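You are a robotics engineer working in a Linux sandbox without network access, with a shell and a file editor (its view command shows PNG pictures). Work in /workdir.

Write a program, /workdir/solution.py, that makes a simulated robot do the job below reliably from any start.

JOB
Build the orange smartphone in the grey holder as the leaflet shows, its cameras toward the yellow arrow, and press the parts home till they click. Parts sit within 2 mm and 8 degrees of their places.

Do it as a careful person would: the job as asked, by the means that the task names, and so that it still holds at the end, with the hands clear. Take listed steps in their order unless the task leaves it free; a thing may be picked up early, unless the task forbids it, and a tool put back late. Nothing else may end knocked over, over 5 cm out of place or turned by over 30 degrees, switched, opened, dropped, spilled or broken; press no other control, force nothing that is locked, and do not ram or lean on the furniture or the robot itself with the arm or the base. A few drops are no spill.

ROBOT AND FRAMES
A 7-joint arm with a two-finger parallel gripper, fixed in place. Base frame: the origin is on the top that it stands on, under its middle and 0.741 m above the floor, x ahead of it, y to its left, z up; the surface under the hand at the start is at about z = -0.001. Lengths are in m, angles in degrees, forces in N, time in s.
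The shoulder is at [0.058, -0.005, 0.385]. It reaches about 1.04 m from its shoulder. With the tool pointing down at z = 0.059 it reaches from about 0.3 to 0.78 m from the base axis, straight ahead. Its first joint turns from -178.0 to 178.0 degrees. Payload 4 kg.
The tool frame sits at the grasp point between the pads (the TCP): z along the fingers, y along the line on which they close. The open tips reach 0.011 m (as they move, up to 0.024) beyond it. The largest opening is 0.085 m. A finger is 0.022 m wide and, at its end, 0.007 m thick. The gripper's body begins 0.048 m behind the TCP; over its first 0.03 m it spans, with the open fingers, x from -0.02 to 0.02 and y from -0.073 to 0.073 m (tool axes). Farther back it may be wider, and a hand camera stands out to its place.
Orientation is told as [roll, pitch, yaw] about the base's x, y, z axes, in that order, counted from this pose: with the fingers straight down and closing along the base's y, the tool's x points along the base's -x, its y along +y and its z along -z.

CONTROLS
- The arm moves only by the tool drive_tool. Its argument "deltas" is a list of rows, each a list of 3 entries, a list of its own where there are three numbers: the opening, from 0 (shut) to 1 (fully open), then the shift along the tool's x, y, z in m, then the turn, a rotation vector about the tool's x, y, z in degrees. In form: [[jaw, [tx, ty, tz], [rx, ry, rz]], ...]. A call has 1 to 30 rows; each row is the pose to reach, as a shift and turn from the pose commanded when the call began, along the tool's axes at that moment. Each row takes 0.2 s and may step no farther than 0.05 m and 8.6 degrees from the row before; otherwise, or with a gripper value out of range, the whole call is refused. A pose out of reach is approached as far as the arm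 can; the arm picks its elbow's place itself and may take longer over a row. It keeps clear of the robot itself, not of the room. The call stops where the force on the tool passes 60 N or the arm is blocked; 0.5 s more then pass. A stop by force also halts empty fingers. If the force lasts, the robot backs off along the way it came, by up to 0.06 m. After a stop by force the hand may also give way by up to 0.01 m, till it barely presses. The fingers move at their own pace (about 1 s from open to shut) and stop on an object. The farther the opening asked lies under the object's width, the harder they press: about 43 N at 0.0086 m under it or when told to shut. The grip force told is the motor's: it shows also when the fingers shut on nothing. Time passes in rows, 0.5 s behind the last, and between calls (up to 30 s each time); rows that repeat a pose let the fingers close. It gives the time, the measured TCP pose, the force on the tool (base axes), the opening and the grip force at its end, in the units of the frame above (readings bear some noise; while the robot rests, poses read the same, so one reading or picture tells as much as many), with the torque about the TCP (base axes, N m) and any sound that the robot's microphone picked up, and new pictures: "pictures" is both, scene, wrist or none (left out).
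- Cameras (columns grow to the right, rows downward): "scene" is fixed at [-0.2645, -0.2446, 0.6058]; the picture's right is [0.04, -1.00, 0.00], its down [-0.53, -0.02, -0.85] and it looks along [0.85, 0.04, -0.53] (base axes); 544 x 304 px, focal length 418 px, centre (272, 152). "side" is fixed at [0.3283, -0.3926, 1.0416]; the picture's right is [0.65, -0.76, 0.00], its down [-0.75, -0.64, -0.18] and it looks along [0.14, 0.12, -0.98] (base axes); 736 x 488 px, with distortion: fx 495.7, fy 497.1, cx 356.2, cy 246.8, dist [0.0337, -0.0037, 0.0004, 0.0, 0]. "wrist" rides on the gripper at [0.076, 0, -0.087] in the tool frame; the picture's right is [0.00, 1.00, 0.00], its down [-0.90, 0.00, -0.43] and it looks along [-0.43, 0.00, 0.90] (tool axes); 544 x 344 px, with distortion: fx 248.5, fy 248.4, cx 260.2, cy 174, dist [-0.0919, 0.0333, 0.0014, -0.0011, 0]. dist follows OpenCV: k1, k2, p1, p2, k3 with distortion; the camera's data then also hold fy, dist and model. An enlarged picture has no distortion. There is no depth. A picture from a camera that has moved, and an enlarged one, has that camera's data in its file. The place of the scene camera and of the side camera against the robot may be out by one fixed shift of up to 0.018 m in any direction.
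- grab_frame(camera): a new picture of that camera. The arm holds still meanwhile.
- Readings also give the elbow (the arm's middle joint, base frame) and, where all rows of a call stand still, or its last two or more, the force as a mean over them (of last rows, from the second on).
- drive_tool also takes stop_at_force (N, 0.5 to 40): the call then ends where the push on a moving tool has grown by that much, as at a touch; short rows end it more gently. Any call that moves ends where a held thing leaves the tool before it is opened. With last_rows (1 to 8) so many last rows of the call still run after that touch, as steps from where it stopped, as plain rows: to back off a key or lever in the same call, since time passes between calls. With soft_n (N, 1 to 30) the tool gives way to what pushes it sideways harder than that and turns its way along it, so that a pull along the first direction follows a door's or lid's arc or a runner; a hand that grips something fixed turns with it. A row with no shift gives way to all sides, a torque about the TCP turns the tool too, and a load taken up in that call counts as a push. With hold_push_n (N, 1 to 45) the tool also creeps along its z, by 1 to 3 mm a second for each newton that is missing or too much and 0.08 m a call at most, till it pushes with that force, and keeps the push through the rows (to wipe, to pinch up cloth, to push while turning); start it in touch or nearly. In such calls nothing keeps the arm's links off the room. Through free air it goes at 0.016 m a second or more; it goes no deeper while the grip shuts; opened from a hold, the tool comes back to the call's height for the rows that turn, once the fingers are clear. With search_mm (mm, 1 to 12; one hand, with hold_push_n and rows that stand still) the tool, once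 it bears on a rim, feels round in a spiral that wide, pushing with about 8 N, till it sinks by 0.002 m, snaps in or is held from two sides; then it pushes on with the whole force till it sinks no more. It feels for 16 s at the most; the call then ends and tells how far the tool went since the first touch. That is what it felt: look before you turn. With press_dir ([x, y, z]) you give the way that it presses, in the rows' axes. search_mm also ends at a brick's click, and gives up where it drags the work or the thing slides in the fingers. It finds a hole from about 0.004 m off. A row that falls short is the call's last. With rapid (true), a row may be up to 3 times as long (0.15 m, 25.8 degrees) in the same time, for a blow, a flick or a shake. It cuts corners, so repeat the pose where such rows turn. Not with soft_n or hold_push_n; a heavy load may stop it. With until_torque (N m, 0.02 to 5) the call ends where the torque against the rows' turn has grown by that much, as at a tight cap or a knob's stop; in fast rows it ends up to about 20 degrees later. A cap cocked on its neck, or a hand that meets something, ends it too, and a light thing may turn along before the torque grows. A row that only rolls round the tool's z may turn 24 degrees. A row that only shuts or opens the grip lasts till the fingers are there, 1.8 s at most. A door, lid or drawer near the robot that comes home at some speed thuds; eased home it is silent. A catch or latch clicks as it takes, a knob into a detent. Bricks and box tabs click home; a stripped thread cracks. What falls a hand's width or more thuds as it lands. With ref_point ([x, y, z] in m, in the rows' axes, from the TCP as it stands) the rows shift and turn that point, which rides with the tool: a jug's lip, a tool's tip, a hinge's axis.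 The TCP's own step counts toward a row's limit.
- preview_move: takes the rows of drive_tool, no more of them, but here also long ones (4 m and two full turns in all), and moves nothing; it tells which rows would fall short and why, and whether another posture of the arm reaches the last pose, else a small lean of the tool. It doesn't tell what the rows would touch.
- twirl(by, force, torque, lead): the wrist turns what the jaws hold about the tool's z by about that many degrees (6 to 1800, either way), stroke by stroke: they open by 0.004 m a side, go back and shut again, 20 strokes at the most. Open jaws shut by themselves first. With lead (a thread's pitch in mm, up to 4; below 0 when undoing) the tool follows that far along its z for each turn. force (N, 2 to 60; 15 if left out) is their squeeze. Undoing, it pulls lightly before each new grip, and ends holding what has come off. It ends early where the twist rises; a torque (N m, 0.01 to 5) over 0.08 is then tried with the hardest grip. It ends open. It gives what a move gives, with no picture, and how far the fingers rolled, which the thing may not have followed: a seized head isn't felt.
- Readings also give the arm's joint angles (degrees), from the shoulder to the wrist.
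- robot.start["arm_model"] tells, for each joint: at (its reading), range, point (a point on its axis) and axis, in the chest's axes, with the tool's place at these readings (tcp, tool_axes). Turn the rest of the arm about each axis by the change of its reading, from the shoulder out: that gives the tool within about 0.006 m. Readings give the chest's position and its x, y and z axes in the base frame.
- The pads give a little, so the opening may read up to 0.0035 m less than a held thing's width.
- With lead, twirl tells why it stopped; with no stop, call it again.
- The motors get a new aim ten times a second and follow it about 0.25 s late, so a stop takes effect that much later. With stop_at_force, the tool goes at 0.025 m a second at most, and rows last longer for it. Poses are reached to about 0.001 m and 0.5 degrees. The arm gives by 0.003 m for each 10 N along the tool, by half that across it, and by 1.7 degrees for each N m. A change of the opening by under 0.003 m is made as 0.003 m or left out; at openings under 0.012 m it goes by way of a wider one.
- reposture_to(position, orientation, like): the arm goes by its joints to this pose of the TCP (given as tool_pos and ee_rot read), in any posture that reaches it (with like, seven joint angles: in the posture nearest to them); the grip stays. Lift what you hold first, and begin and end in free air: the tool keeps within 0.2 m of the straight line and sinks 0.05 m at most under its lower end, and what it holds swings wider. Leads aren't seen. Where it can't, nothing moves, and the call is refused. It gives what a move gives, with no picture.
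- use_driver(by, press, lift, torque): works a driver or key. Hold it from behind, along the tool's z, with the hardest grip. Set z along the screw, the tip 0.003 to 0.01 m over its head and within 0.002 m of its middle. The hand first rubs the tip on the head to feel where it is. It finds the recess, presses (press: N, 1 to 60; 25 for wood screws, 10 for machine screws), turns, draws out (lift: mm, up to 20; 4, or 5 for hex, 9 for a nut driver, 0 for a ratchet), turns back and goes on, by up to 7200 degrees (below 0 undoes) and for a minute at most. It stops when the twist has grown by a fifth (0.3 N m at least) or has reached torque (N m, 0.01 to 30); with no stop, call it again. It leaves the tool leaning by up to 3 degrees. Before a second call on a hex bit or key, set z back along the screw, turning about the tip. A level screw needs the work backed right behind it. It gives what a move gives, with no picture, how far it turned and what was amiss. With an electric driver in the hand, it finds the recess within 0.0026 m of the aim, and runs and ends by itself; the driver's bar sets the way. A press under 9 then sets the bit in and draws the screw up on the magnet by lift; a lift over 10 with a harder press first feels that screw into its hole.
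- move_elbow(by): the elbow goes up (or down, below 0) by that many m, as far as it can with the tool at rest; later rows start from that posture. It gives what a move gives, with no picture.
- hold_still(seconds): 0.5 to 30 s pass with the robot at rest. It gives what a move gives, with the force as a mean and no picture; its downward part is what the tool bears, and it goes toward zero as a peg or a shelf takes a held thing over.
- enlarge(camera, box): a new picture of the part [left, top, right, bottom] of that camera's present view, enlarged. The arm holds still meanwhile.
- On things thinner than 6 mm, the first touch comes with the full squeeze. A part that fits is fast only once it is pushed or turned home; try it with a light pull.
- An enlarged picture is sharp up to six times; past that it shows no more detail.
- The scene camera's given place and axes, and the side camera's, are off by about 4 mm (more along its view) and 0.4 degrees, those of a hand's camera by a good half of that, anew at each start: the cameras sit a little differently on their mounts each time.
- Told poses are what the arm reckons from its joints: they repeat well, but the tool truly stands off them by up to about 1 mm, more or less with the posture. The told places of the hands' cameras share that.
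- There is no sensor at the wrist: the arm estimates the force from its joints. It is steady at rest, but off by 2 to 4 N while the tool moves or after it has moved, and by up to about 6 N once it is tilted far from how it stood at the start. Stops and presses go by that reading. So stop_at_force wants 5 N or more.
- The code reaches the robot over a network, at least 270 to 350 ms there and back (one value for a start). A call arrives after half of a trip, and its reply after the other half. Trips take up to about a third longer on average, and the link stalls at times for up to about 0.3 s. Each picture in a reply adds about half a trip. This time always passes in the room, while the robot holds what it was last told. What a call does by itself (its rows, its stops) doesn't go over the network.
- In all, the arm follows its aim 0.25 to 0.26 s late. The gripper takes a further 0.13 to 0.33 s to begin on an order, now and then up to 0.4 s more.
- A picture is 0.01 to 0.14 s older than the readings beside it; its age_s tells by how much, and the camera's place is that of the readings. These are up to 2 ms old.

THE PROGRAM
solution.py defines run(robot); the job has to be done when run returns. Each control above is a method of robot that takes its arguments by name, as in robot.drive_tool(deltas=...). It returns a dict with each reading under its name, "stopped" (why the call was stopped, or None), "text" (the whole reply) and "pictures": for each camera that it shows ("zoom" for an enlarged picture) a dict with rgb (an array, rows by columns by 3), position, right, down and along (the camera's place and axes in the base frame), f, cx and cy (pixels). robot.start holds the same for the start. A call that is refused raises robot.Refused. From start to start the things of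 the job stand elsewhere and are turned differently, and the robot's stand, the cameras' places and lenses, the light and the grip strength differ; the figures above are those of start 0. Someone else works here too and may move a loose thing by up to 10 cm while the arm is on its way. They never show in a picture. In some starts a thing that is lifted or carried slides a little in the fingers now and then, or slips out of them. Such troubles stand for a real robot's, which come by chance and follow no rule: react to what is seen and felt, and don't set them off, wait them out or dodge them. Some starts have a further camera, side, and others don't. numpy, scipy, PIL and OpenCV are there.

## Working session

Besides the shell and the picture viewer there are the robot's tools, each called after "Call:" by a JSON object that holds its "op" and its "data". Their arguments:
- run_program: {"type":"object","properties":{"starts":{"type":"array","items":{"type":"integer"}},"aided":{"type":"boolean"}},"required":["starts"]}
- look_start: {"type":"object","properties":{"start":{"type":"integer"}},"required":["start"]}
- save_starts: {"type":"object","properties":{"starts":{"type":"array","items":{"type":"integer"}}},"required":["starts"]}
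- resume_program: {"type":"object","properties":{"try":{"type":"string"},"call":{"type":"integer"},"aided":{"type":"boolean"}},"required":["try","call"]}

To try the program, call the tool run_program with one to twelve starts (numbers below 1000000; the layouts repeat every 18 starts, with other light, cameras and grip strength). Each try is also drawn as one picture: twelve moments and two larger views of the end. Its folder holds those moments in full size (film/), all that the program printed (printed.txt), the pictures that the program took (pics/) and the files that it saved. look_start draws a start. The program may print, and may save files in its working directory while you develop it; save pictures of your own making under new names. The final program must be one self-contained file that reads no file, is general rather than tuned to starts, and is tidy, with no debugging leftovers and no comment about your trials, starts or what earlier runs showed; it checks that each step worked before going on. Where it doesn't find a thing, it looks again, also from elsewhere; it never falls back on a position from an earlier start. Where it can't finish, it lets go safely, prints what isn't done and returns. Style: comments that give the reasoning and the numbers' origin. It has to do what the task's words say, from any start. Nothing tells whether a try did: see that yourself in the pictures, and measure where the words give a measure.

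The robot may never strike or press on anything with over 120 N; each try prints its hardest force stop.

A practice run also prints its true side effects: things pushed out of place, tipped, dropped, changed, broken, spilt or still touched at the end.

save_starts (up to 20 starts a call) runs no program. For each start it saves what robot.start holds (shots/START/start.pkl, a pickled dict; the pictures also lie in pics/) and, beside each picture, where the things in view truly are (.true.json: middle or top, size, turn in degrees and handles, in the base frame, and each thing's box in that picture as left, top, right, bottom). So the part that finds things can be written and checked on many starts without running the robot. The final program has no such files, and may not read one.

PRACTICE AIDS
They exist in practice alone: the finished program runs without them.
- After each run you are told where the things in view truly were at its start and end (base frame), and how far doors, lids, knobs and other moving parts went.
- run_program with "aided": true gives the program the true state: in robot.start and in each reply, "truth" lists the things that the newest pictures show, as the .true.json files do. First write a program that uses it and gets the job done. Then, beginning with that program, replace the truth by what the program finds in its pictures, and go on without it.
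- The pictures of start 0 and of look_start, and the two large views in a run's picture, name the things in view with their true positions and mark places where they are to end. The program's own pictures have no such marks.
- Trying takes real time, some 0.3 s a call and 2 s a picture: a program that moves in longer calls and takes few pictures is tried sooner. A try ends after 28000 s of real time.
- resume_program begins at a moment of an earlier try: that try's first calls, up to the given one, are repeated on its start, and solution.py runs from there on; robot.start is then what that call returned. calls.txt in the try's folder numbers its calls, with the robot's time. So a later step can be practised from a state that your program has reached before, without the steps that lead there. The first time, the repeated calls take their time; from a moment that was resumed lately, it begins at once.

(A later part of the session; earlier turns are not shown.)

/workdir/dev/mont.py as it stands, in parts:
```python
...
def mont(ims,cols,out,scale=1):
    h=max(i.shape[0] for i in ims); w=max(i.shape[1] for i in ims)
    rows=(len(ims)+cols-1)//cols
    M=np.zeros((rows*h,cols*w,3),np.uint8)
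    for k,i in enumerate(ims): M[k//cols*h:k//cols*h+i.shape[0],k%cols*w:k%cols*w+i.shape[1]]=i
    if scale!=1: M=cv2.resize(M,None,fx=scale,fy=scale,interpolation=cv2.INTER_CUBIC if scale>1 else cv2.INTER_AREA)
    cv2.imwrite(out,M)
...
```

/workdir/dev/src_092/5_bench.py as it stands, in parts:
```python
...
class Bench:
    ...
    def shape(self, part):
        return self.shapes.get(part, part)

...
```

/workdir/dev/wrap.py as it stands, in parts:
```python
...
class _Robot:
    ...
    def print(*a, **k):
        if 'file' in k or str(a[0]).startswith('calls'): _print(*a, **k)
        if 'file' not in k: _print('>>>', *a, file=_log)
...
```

View /tmp/m.png

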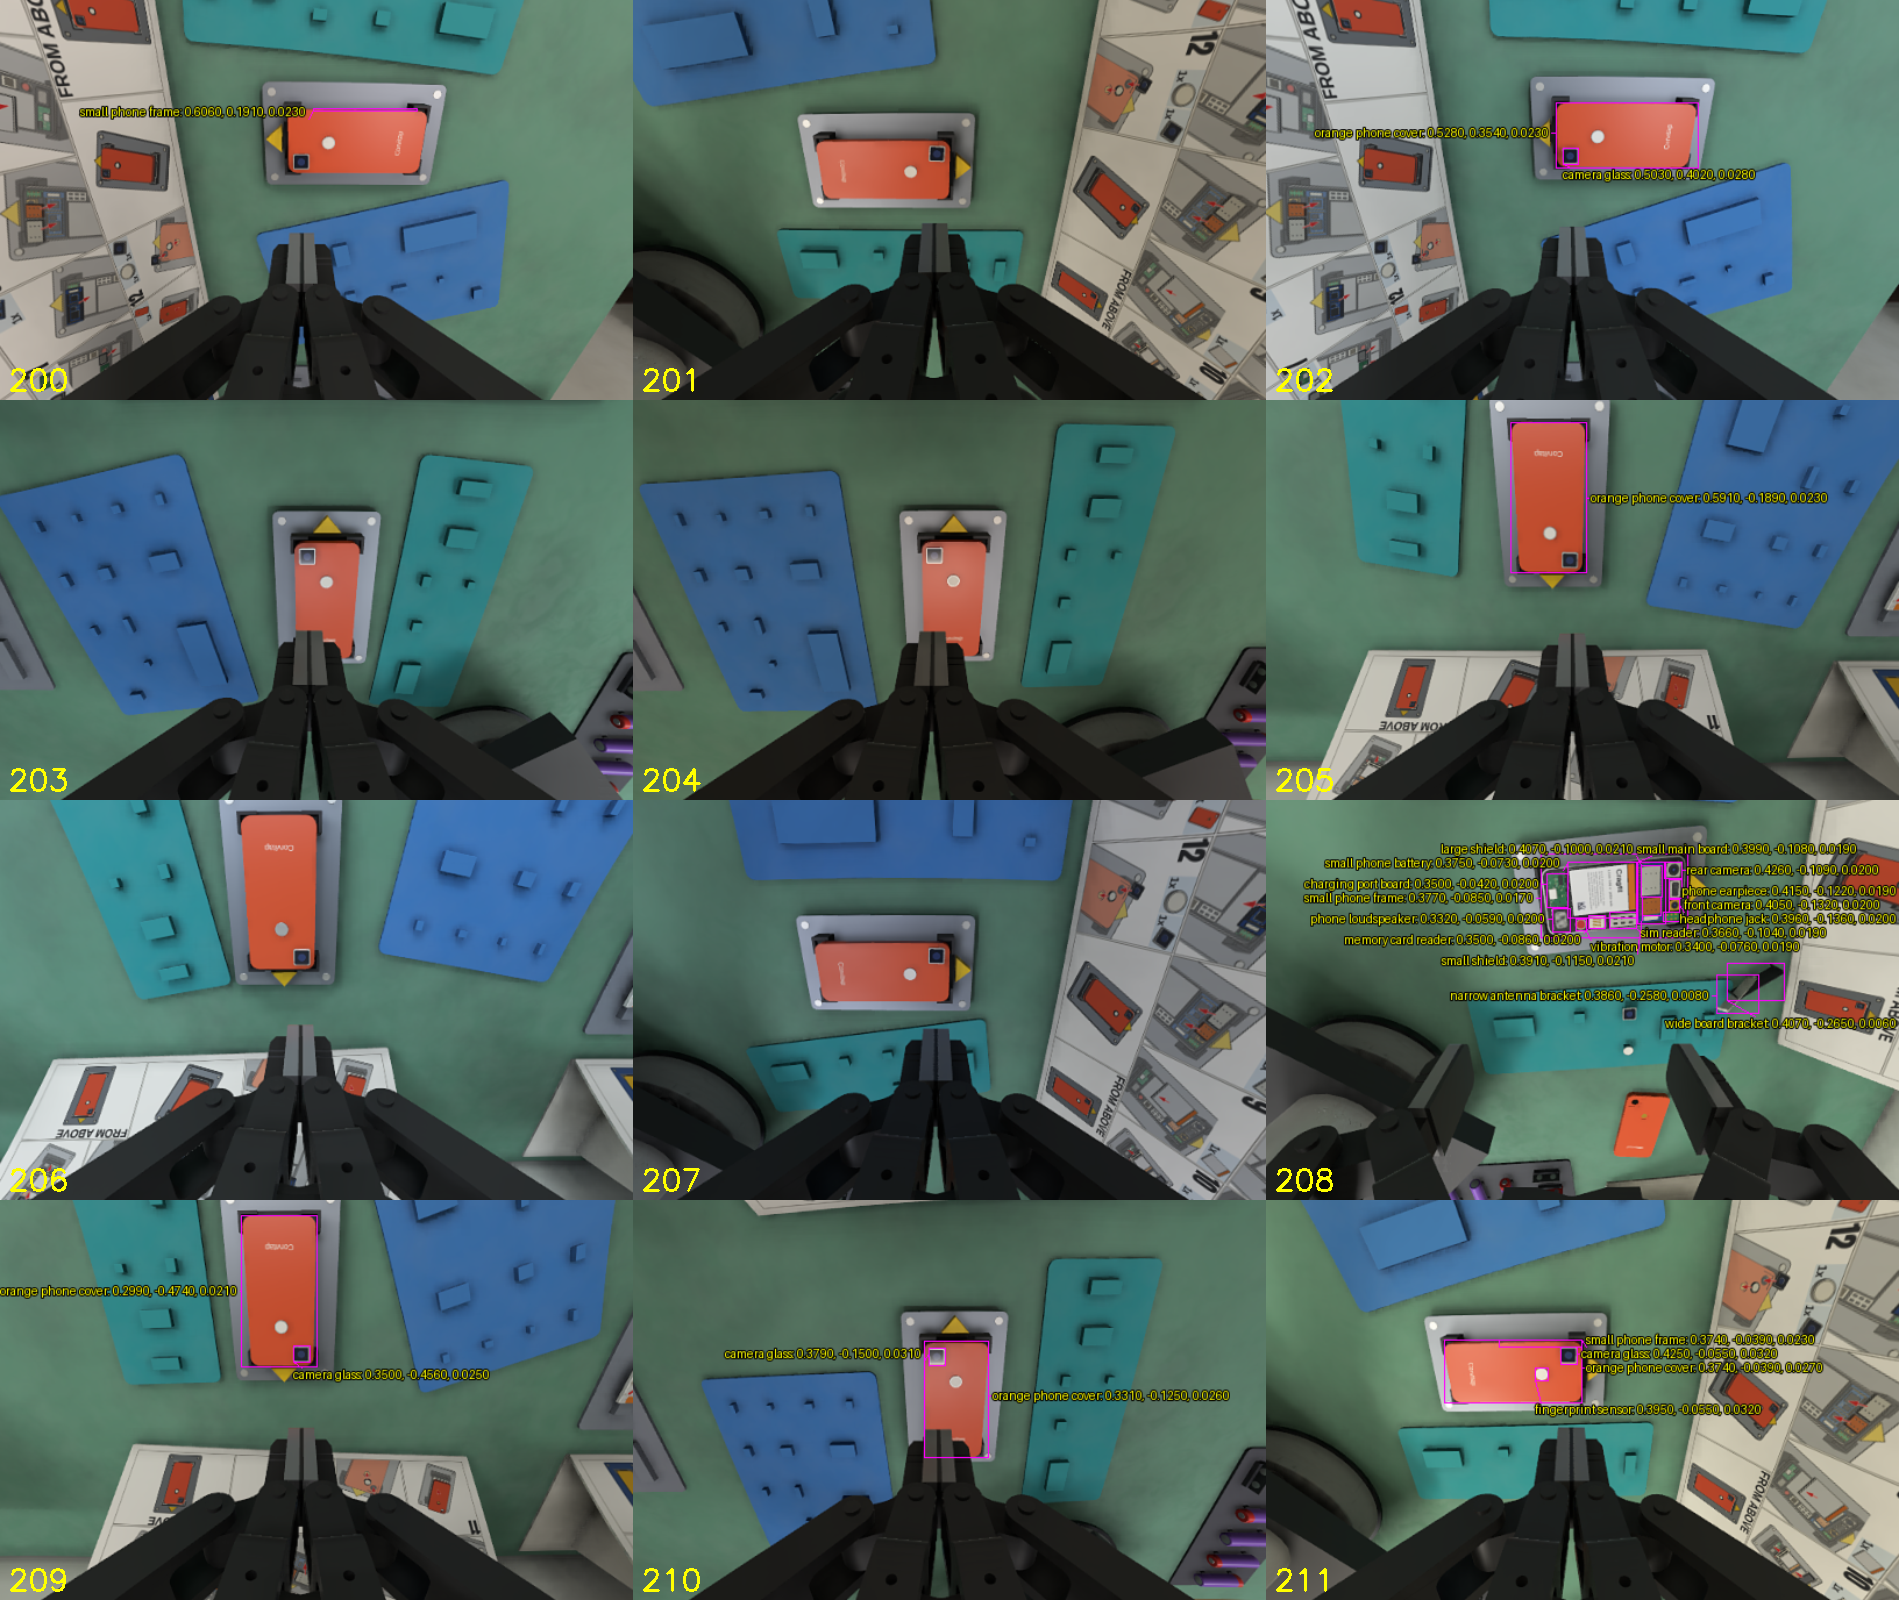

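```bash
cd /workdir && sed -n 1,250p src/2_kit.py
```

```text
# ------------------------------------------------------------------- the kit
# Sizes, patterns and colours are measured on enlarged pictures of the kit. A model's
# origin is the middle of its underside; +y is the end that goes toward the arrow.

STEEL, WHITE, BLACK, SLATE = (150, 150, 148), (185, 185, 180), (45, 45, 48), (100, 103, 112)
GOLD, COPPER, RED, ORANGE = (175, 138, 48), (170, 98, 52), (165, 45, 42), (195, 72, 42)
GREEN, BLUE, LENS, INK = (45, 108, 62), (40, 62, 120), (45, 55, 105), (15, 17, 27)
TABLE = (82, 114, 95)


@dataclass
class Face:
    """A level rounded rectangle of one colour.

    Where a wall has the colour of the face above it, the edge that shows is the wall's
    foot. `near` and `far` give that height for the sides toward and away from the camera.
    """
    colour: tuple
    w: float
    h: float
    z: float
    r: float = 0.0
    x: float = 0.0
    y: float = 0.0
    near: float = None
    far: float = None
    exact: bool = True  # whether the outline is true to the thing

    def depth(self, points):
        """How far points lie inside the outline (negative outside)."""
        d = abs(points[..., :2] - (self.x, self.y)) - (self.w / 2 - self.r, self.h / 2 - self.r)
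        return self.r - norm(np.maximum(d, 0), axis=-1) - np.minimum(d.max(-1), 0)

    def outline(self, step):
        """Rows of x, y, outward normal, near height and far height along the outline."""
        a, b, rows = self.w / 2 - self.r, self.h / 2 - self.r, []

        def spread(half):
            n = int(np.ceil(2 * half / step)) if half > 0.35 else 0
            return ((np.arange(n) + 0.5) * 2 / max(n, 1) - 1) * half

        for s in (1, -1):
            rows += [(u, s * self.h / 2, 0, s) for u in spread(a)]
            rows += [(s * self.w / 2, u, s, 0) for u in spread(b)]
        if self.r > 1.2 or not rows:
            n = 4 * int(np.ceil(2 * self.r / step))
            for t in (np.arange(n) + 0.5) * 2 * np.pi / n:
                c, s = np.cos(t), np.sin(t)
                rows.append((np.sign(c) * a + self.r * c, np.sign(s) * b + self.r * s, c, s))
        heights = [self.z if z is None else z for z in (self.near, self.far)]
        return np.array([(x + self.x, y + self.y, nx, ny, *heights) for x, y, nx, ny in rows])


def disc(colour, d, z, **more):
    return Face(colour, d, d, z, d / 2, **more)


def grid(colour, w, h, z, xs, ys, **more):
    return [Face(colour, w, h, z, x=x, y=y, **more) for x in xs for y in ys]


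class Model:
    """How a thing looks from above: faces painted one over the other."""

    def __init__(self, name, height, folds, faces, rim=True, behind=None, legs=0.0, bevel=0.0):
        self.name, self.faces, self.height, self.behind = name, faces, height, behind
        self.legs = legs  # a bracket is a thin plate on two legs of this height, at its ends along x
        self.folds = folds  # it looks the same after 1/folds of a turn; 0 if it is round
        self.size = np.array([2 * max(abs(f.x) + f.w / 2 for f in faces),
                              2 * max(abs(f.y) + f.h / 2 for f in faces)])
        self.colours = np.array([f.colour for f in faces] + [behind or BLACK], float)
        outlines = [f.outline(np.sqrt(self.size.prod()) / 40 + 0.4) for f in faces if f.exact]
        edges = np.vstack(outlines)
        inner, outer = (self.face_at(edges[:, :2] + s * edges[:, 2:4]) for s in (-0.1, 0.1))
        step = self.colours[outer] - self.colours[inner]
        keep = np.where(outer < 0, rim, step.any(1))
        # The colour step across an edge is known, except at the rim, where anything may lie behind.
        # Metal brightens and darkens with the light, so of a small step only the change of hue counts.
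        step -= step.mean(1, keepdims=True) * (abs(step.mean(1, keepdims=True)) < 40)
        known = ((outer >= 0) | bool(behind)) & (norm(step, axis=1) > 10)
        step *= (known / np.maximum(norm(step, axis=1), 1))[:, None]
        edges[:, :2] -= bevel * edges[:, 2:4]
        self.edges, self.steps = edges[keep], step[keep]
        self.widths = np.repeat([min(f.w, f.h) for f in faces if f.exact], [len(o) for o in outlines])[keep]
        # Points away from all edges, with the face that each lies on, for comparing colours.
        points = (np.random.default_rng(0).random((300, 2)) - 0.5) * self.size
        index, clear = self.face_at(points), np.min([abs(f.depth(points)) for f in faces], 0)
        keep = (index >= 0) & (clear > 0.2 + self.size.min() / 100)
        self.patches = np.c_[points, self.height_at(points)][keep], index[keep]

    @functools.lru_cache(maxsize=None)
    def blurred(self, blur):
        """The colours at the patches when details are smeared over `blur` mm."""
        points, own = self.patches
        index = self.face_at(points[:, None, :2] + blur * np.random.default_rng(0).normal(size=(24, 2)))
        return self.colours[np.where(index < 0, own[:, None], index)].mean(1)

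    def overturned(self):
        """The plain shapes that a fallen part may show: on its back and, if it is stout, on a side."""
        body, (w, h), t = self.faces[0], self.size, self.height
        folds = 2 if self.folds == 1 else self.folds
        bevel = 0.25 * (body.colour in (STEEL, GOLD, COPPER))  # a bright face ends where its bevel begins
        back = Face(body.colour, w, h, t - self.legs - 0.3, body.r, near=body.near if t > 5 else None)
        return [Model(self.name, t, folds, [back], behind=self.behind, legs=self.legs, bevel=bevel)] + [
            Model(self.name, high, 2, [Face(body.colour, long + 0.5 - 1.2 * min(body.r, 3), t - 0.2, high - 0.4)], bevel=bevel)
            for long, high in {(w, h), (h, w)} if high < 6 * t]

    def face_at(self, points):
        index = np.full(points.shape[:-1], -1)
        for k, face in enumerate(self.faces):
            index[face.depth(points) > 0] = k
        return index

    def height_at(self, points):
        return np.array([face.z for face in self.faces] + [-np.inf])[self.face_at(points)]

    def corners(self, margin=0.0):
        x, y = self.size / 2 + margin
        return np.array(list(itertools.product((-x, x), (-y, y), (0, self.height))))

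    def box(self, T, margin=0.0):
        corners = self.corners(margin)
        return T, corners[0], corners[-1]


FLOOR, RIM = 2.4, 3.8  # heights of the frame's pocket floors and of the walls between them

JACK = Model("headphone jack", 4.2, 2, [
    Face(GREEN, 7, 14, 4.0, 0.8), *grid(GOLD, 1.5, 2.2, 4.2, (-2, 2), (-4, 0, 4))])
EARPIECE = Model("earpiece", 3.4, 2, [Face(STEEL, 15, 9, 3.1, 0.8), Face(BLACK, 12, 6, 3.4, 1.5)])
FRONT_CAMERA = Model("front camera", 4.0, 4, [
    Face(GOLD, 9, 9, 3.7, 0.8), disc(BLACK, 6.4, 4), disc(LENS, 1.4, 4)])
REAR_CAMERA = Model("rear camera", 5.0, 4, [
    Face(STEEL, 12, 12, 4.6, 0.8), disc(BLACK, 9.4, 5), disc(LENS, 2, 5)])
MOTOR = Model("vibration motor", 3.4, 0, [disc(STEEL, 9.9, 3.1), disc(RED, 8, 3.4)])
CARD_READER = Model("memory card reader", 3.2, 2, [
    Face(STEEL, 11, 14, 2.9, 0.8), *grid(GOLD, 0.8, 8, 3.2, np.arange(-3.5, 4, 1.4), (0,))])
SIM_READER = Model("sim reader", 3.2, 2, [
    Face(STEEL, 11, 24, 2.9, 0.8), *grid(BLACK, 2, 4, 3.2, (-2.4, 2.4), (-7, 0, 7))])
SPEAKER = Model("loudspeaker", 4.2, 2, [
    Face(BLACK, 19, 15, 3.9, 1.5, near=0.5), Face(SLATE, 14, 10, 4.2, 2)])
PORT_BOARD = Model("charging port board", 4.2, 1, [
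    Face(GREEN, 28, 15, 1.5, 1, near=0.8), Face(STEEL, 8.8, 7, 4.2, 0.8, 2.6, -4, exact=False),
    Face(BLACK, 8, 3.4, 2.6, 0, -8, 3.7, near=1.6),
    *[Face(STEEL, 0.8, 1.5, 1.6, x=x, y=y) for x, y in ((-2.67, 5.5), (4.9, 5.25), (-9.87, -1.15))],
    *[Face(STEEL, 1.5, 0.8, 1.6, x=x, y=y) for x, y in ((5.33, 3.52), (-9.24, 0.52), (-6.97, -5.69), (-5.67, 0))]])
MAIN_BOARD = Model("main board", 2.6, 1, [
    Face(BLUE, 50, 22, 2.6, 1), Face(WHITE, 3.8, 13.2, 2.6, x=21.6),
    Face(GOLD, 14.55, 16.55, 1.6, 0.8, 11, near=2.6), Face(BLUE, 12.5, 14.5, 1.6, 0.5, 11),
    Face(GOLD, 24.55, 16.55, 1.6, 0.8, -10.5, near=2.6), Face(BLUE, 22.5, 14.5, 1.6, 0.5, -10.5),
    Face(BLACK, 8, 9, 1.6, x=11), Face(BLACK, 11, 11, 1.6, x=-13), Face(BLACK, 5, 7, 1.6, x=-3.5, y=2)])
SMALL_SHIELD = Model("small shield", 2.8, 2, [
    Face(COPPER, 14, 16, 2.5, 0.6), *grid(BLACK, 1, 1, 2.8, (-3.5, 3.5), (-4, 0, 4), r=0.5)])
LARGE_SHIELD = Model("large shield", 2.8, 2, [
    Face(STEEL, 24, 16, 2.5, 0.6), *grid(BLACK, 1, 1, 2.8, (-6, 6), (-4, 0, 4), r=0.5)])
BATTERY = Model("battery", 4.6, 1, [
    Face(BLACK, 40, 57, 4.2, 1.5, near=0.5), Face(WHITE, 38, 49, 4.6, 0.5, y=-3),
    Face(COPPER, 38, 5.6, 4.6, y=24.9)], rim=False)  # its black rim does not show on the frame
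WIDE_BRACKET = Model("wide bracket", 4.8, 2, [
    Face(BLACK, 53.2, 21, 4.6, near=3.8), Face(SLATE, 40, 14, 4.8)], legs=3.6)
NARROW_BRACKET = Model("narrow bracket", 4.2, 2, [
    Face(STEEL, 52.6, 14, 4.2), *grid(GOLD, 40, 1.4, 4.2, (0,), (-3, 3))], legs=3.0)
COVER = Model("orange cover", 7.8, 1, [
    Face(ORANGE, 59, 126, 7.8, 8, near=0), disc(GOLD, 8, 6.8, y=26),
    disc(BLACK, 10, 7.1, x=-18, y=51)], behind=SLATE)  # all else is less orange
COVER_PATCH = Model("patch of the cover", 7.8, 0, [disc(ORANGE, 7, 7.8)])
SENSOR = Model("fingerprint sensor", 2.8, 0, [disc(STEEL, 11.8, 2.5), disc(WHITE, 10, 2.8, exact=False)])
# In some light the sensor's steel is as bright as its white face. Only the edge between them tells its top from its back.
SENSOR_FACE = Model("sensor's face", 2.8, 0, [disc(STEEL, 11.8, 2.5), disc(WHITE, 10, 2.8)], rim=False)
GLASS = Model("camera glass", 2.8, 4, [
    Face(STEEL, 15, 15, 2.5, 1.5), Face(INK, 13, 13, 2.8, 1), disc(LENS, 7, 2.8)])

# The middles of the frame's pockets, which are 0.3 mm wider all round than their parts.
POCKETS = {JACK: (22, 50), EARPIECE: (-2, 53), FRONT_CAMERA: (12, 53), REAR_CAMERA: (-18, 51),
           MOTOR: (21, -32), CARD_READER: (21, -16), SIM_READER: (21, 6), SPEAKER: (15, -50),
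           PORT_BOARD: (-10.5, -50), MAIN_BOARD: (0, 31.5), BATTERY: (-6.5, -10.5)}
FRAME = Model("frame", RIM, 1, [
    Face(STEEL, 59, 126, FLOOR, 8), Face(BLACK, 56.4, 123.4, RIM, 6.7, near=FLOOR),
    *[Face(STEEL, *(part.size + 0.6), FLOOR, 0 if part.folds else 5.3, x, y, near=RIM)
      for part, (x, y) in POCKETS.items()]], rim=False)  # its shiny rim shows several edges

# The holder's bed carries the frame. The arrow is drawn as a disc inside its triangle.
PLATE, BED = 10.2, 24.0
SCREW_HEADS = grid(WHITE, 7.6, 7.6, PLATE + 1, (-42.5, 42.5), (-79, 79), r=3.8)
HOLDER = Model("holder", BED, 1, [
    Face(SLATE, 101, 174, PLATE, 6, near=0), Face(BLACK, 45, 134, BED, near=PLATE),
    *grid(BLACK, 67, 16, BED + 3, (0,), (-59, 59), near=PLATE), *SCREW_HEADS,
    disc(GOLD, 13, BED, y=75, exact=False)])
ARROW = Model("arrow", BED, 0, [disc(GOLD, 10, BED)])
HOLDER_BOXES = [  # round the plate, the bed, the corner blocks and the arrow
    ((-50.5, -87, 0), (50.5, 87, PLATE + 1)), ((-22.5, -67, 0), (22.5, 67, BED)),
    *[((x - 5.5, y - 8, 0), (x + 5.5, y + 8, BED + 3.9)) for x in (-28, 28) for y in (-59, 59)],
    *[((-half, 69, 0), (half, 88 - 1.2 * half, BED)) for half in (4, 7, 10, 13)]]

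# The sides of the two shut fingers as the wrist camera sees them, with the slit between the pads.
FINGERS = Model("fingers", 0, 2, [Face(SLATE, 11.2, 33.8, 0), Face(BLACK, 1.6, 33.8, 0)])

CATCH = 4.4  # a catch takes hold from 3.6 mm above its seat; lining a part up any lower would shake the frame
GENTLY = 1.9  # the lightest parts are lowered so far into their catches; dropped, they may bounce out


@dataclass(eq=False)
class Step:
    """A part, what it goes onto, and its seat there."""
    part: Model
    base: Model
    seat: np.ndarray
    proud: float = 0.0  # how far a catch holds it above its seat until it is pressed; 0 if it drops in
    walls: float = 1.6  # how high above the seat something is in its way
    sink: float = 0.0  # how far it is lowered once it is lined up

    @property
    def hover(self):
        """The height above the seat at which the part is lined up."""
        return max(self.walls + 0.35, CATCH * bool(self.proud))


def pocket(part, proud=0.0, **more):
    return Step(part, FRAME, level(*POCKETS[part], FLOOR), proud, **more)


# The leaflet's steps 2 to 12. Among the parts of one step, the order leaves room for the fingers.
STEPS = [
    Step(FRAME, HOLDER, level(z=BED), walls=6, sink=6.35),
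    pocket(JACK), pocket(EARPIECE),
    pocket(FRONT_CAMERA, 1.4), pocket(REAR_CAMERA, 1.4),
    pocket(MOTOR), pocket(CARD_READER), pocket(SIM_READER),
    pocket(PORT_BOARD, 1.4), pocket(SPEAKER),
    pocket(MAIN_BOARD, 1.4, walls=5.2),  # the fingers reach below it, and have to stay above the jack
    Step(SMALL_SHIELD, MAIN_BOARD, level(11, 0, 1.8), 1.2, sink=GENTLY),
    Step(LARGE_SHIELD, MAIN_BOARD, level(-10.5, 0, 1.8), 1.2),
    pocket(BATTERY, 1.4, walls=4.2),
    *[Step(bracket, FRAME, level(0, y, RIM), 1.4, walls=4.6) for bracket, y in ((WIDE_BRACKET, 31.5), (NARROW_BRACKET, -50))],
    Step(COVER, FRAME, level(z=FLOOR), 1.4, walls=7, sink=2.95),
    *[Step(part, COVER, level(x, y, 6.8), 1.2, sink=GENTLY) for part, x, y in ((SENSOR, 0, 26), (GLASS, -18, 51))]]
```

```bash
cd /workdir; ls runs/097_start200/pics/*.png | sed 's/.*\///' | sort -n | head -150 | tr '\n' ' '; cat dev/mont.py
```

```text
000_scene.png 000_side.png 000_wrist.png 001_scene.png 004_zoom.png 005_zoom.png 006_zoom.png 009_zoom.png 010_zoom.png 016_zoom.png 023_zoom.png 026_zoom.png 027_zoom.png 028_zoom.png 029_zoom.png 030_zoom.png 031_zoom.png 033_zoom.png 034_zoom.png 035_zoom.png 036_zoom.png 038_zoom.png 039_zoom.png 040_zoom.png 041_zoom.png 042_zoom.png 043_zoom.png 045_zoom.png 046_zoom.png 047_zoom.png 048_zoom.png 051_zoom.png 053_zoom.png 054_zoom.png 055_zoom.png 056_zoom.png 057_zoom.png 059_zoom.png 060_zoom.png 061_zoom.png 062_zoom.png 063_zoom.png 065_zoom.png 066_zoom.png 067_zoom.png 070_zoom.png 071_zoom.png 072_zoom.png 073_zoom.png 076_zoom.png 077_zoom.png 078_zoom.png 081_zoom.png 082_zoom.png 083_zoom.png 084_zoom.png 085_zoom.png 088_zoom.png 089_zoom.png 090_zoom.png 093_zoom.png 102_zoom.png 107_zoom.png 113_zoom.png 119_zoom.png 130_zoom.png 137_zoom.png 142_zoom.png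 146_zoom.png 151_zoom.png 160_zoom.png 163_zoom.png 171_zoom.png 175_zoom.png 180_zoom.png 183_zoom.png 186_zoom.png 189_zoom.png 192_zoom.png 197_zoom.png 212_zoom.png 222_zoom.png 225_zoom.png 232_zoom.png 237_zoom.png 247_zoom.png 250_zoom.png 255_zoom.png 257_zoom.png 261_zoom.png 264_zoom.png 269_zoom.png 288_zoom.png 289_zoom.png 290_zoom.png 292_zoom.png 300_zoom.png 308_zoom.png 318_zoom.png 319_zoom.png 321_zoom.png 326_zoom.png 327_zoom.png 328_zoom.png 329_zoom.png 331_zoom.png 339_zoom.png 340_zoom.png 341_zoom.png 343_zoom.png 351_zoom.png 352_zoom.png 353_zoom.png 355_zoom.png 363_zoom.png 364_zoom.png 365_zoom.png 367_zoom.png 375_zoom.png 376_zoom.png 377_zoom.png 378_zoom.png 380_zoom.png 389_zoom.png 390_zoom.png 391_zoom.png 392_zoom.png 393_zoom.png 394_zoom.png 395_zoom.png 397_zoom.png 398_zoom.png 399_zoom.png 400_zoom.png 401_zoom.png 403_zoom.png 411_zoom.png 412_zoom.png 413_zoom.png 415_zoom.png 423_zoom.png 424_zoom.png 425_zoom.png 426_zoom.png 427_zoom.png 428_zoom.png 429_zoom.png 430_zoom.png 432_zoom.png 440_zoom.png import sys,cv2,numpy as np
def mont(ims,cols,out,scale=1):
    h=max(i.shape[0] for i in ims); w=max(i.shape[1] for i in ims)
    rows=(len(ims)+cols-1)//cols
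    M=np.zeros((rows*h,cols*w,3),np.uint8)
    for k,i in enumerate(ims): M[k//cols*h:k//cols*h+i.shape[0],k%cols*w:k%cols*w+i.shape[1]]=i
    if scale!=1: M=cv2.resize(M,None,fx=scale,fy=scale,interpolation=cv2.INTER_CUBIC if scale>1 else cv2.INTER_AREA)
    cv2.imwrite(out,M)
if __name__=='__main__':
    mont([cv2.imread(f) for f in sys.argv[3:]],int(sys.argv[1]),'/tmp/m.png',float(sys.argv[2]))
```

```bash
cd /workdir && cat > dev/fp.py <<'E'
# fp.py RUN_DIR cols size calls... : montage of a final run's pictures
import sys,cv2,glob,numpy as np
sys.path.insert(0,'dev'); from mont import mont
d,cols,size=sys.argv[1],int(sys.argv[2]),int(sys.argv[3])
files=sorted(glob.glob(f'runs/{d}/pics/*.png'),key=lambda f:int(f.split('/')[-1].split('_')[0]))
num=lambda f:int(f.split('/')[-1].split('_')[0])
sel=[]
for a in sys.argv[4:]:
    if '-' in a:
        p=list(map(int,a.split('-'))); sel+=[f for f in files if p[0]<=num(f)<=p[1]][::p[2] if len(p)>2 else 1]
    else: sel+=[f for f in files if num(f)==int(a)]
ims=[]
for f in sel:
    im=cv2.imread(f); s=size/max(im.shape[:2]); im=cv2.resize(im,None,fx=s,fy=s,interpolation=cv2.INTER_AREA)
    cv2.putText(im,str(num(f)),(4,18),0,0.6,(0,255,255),2); ims.append(im)
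print(len(ims)); mont(ims,cols,'/tmp/m.png')
E
python3 dev/fp.py 097_start200 6 300 222-355
```

```text
33
```

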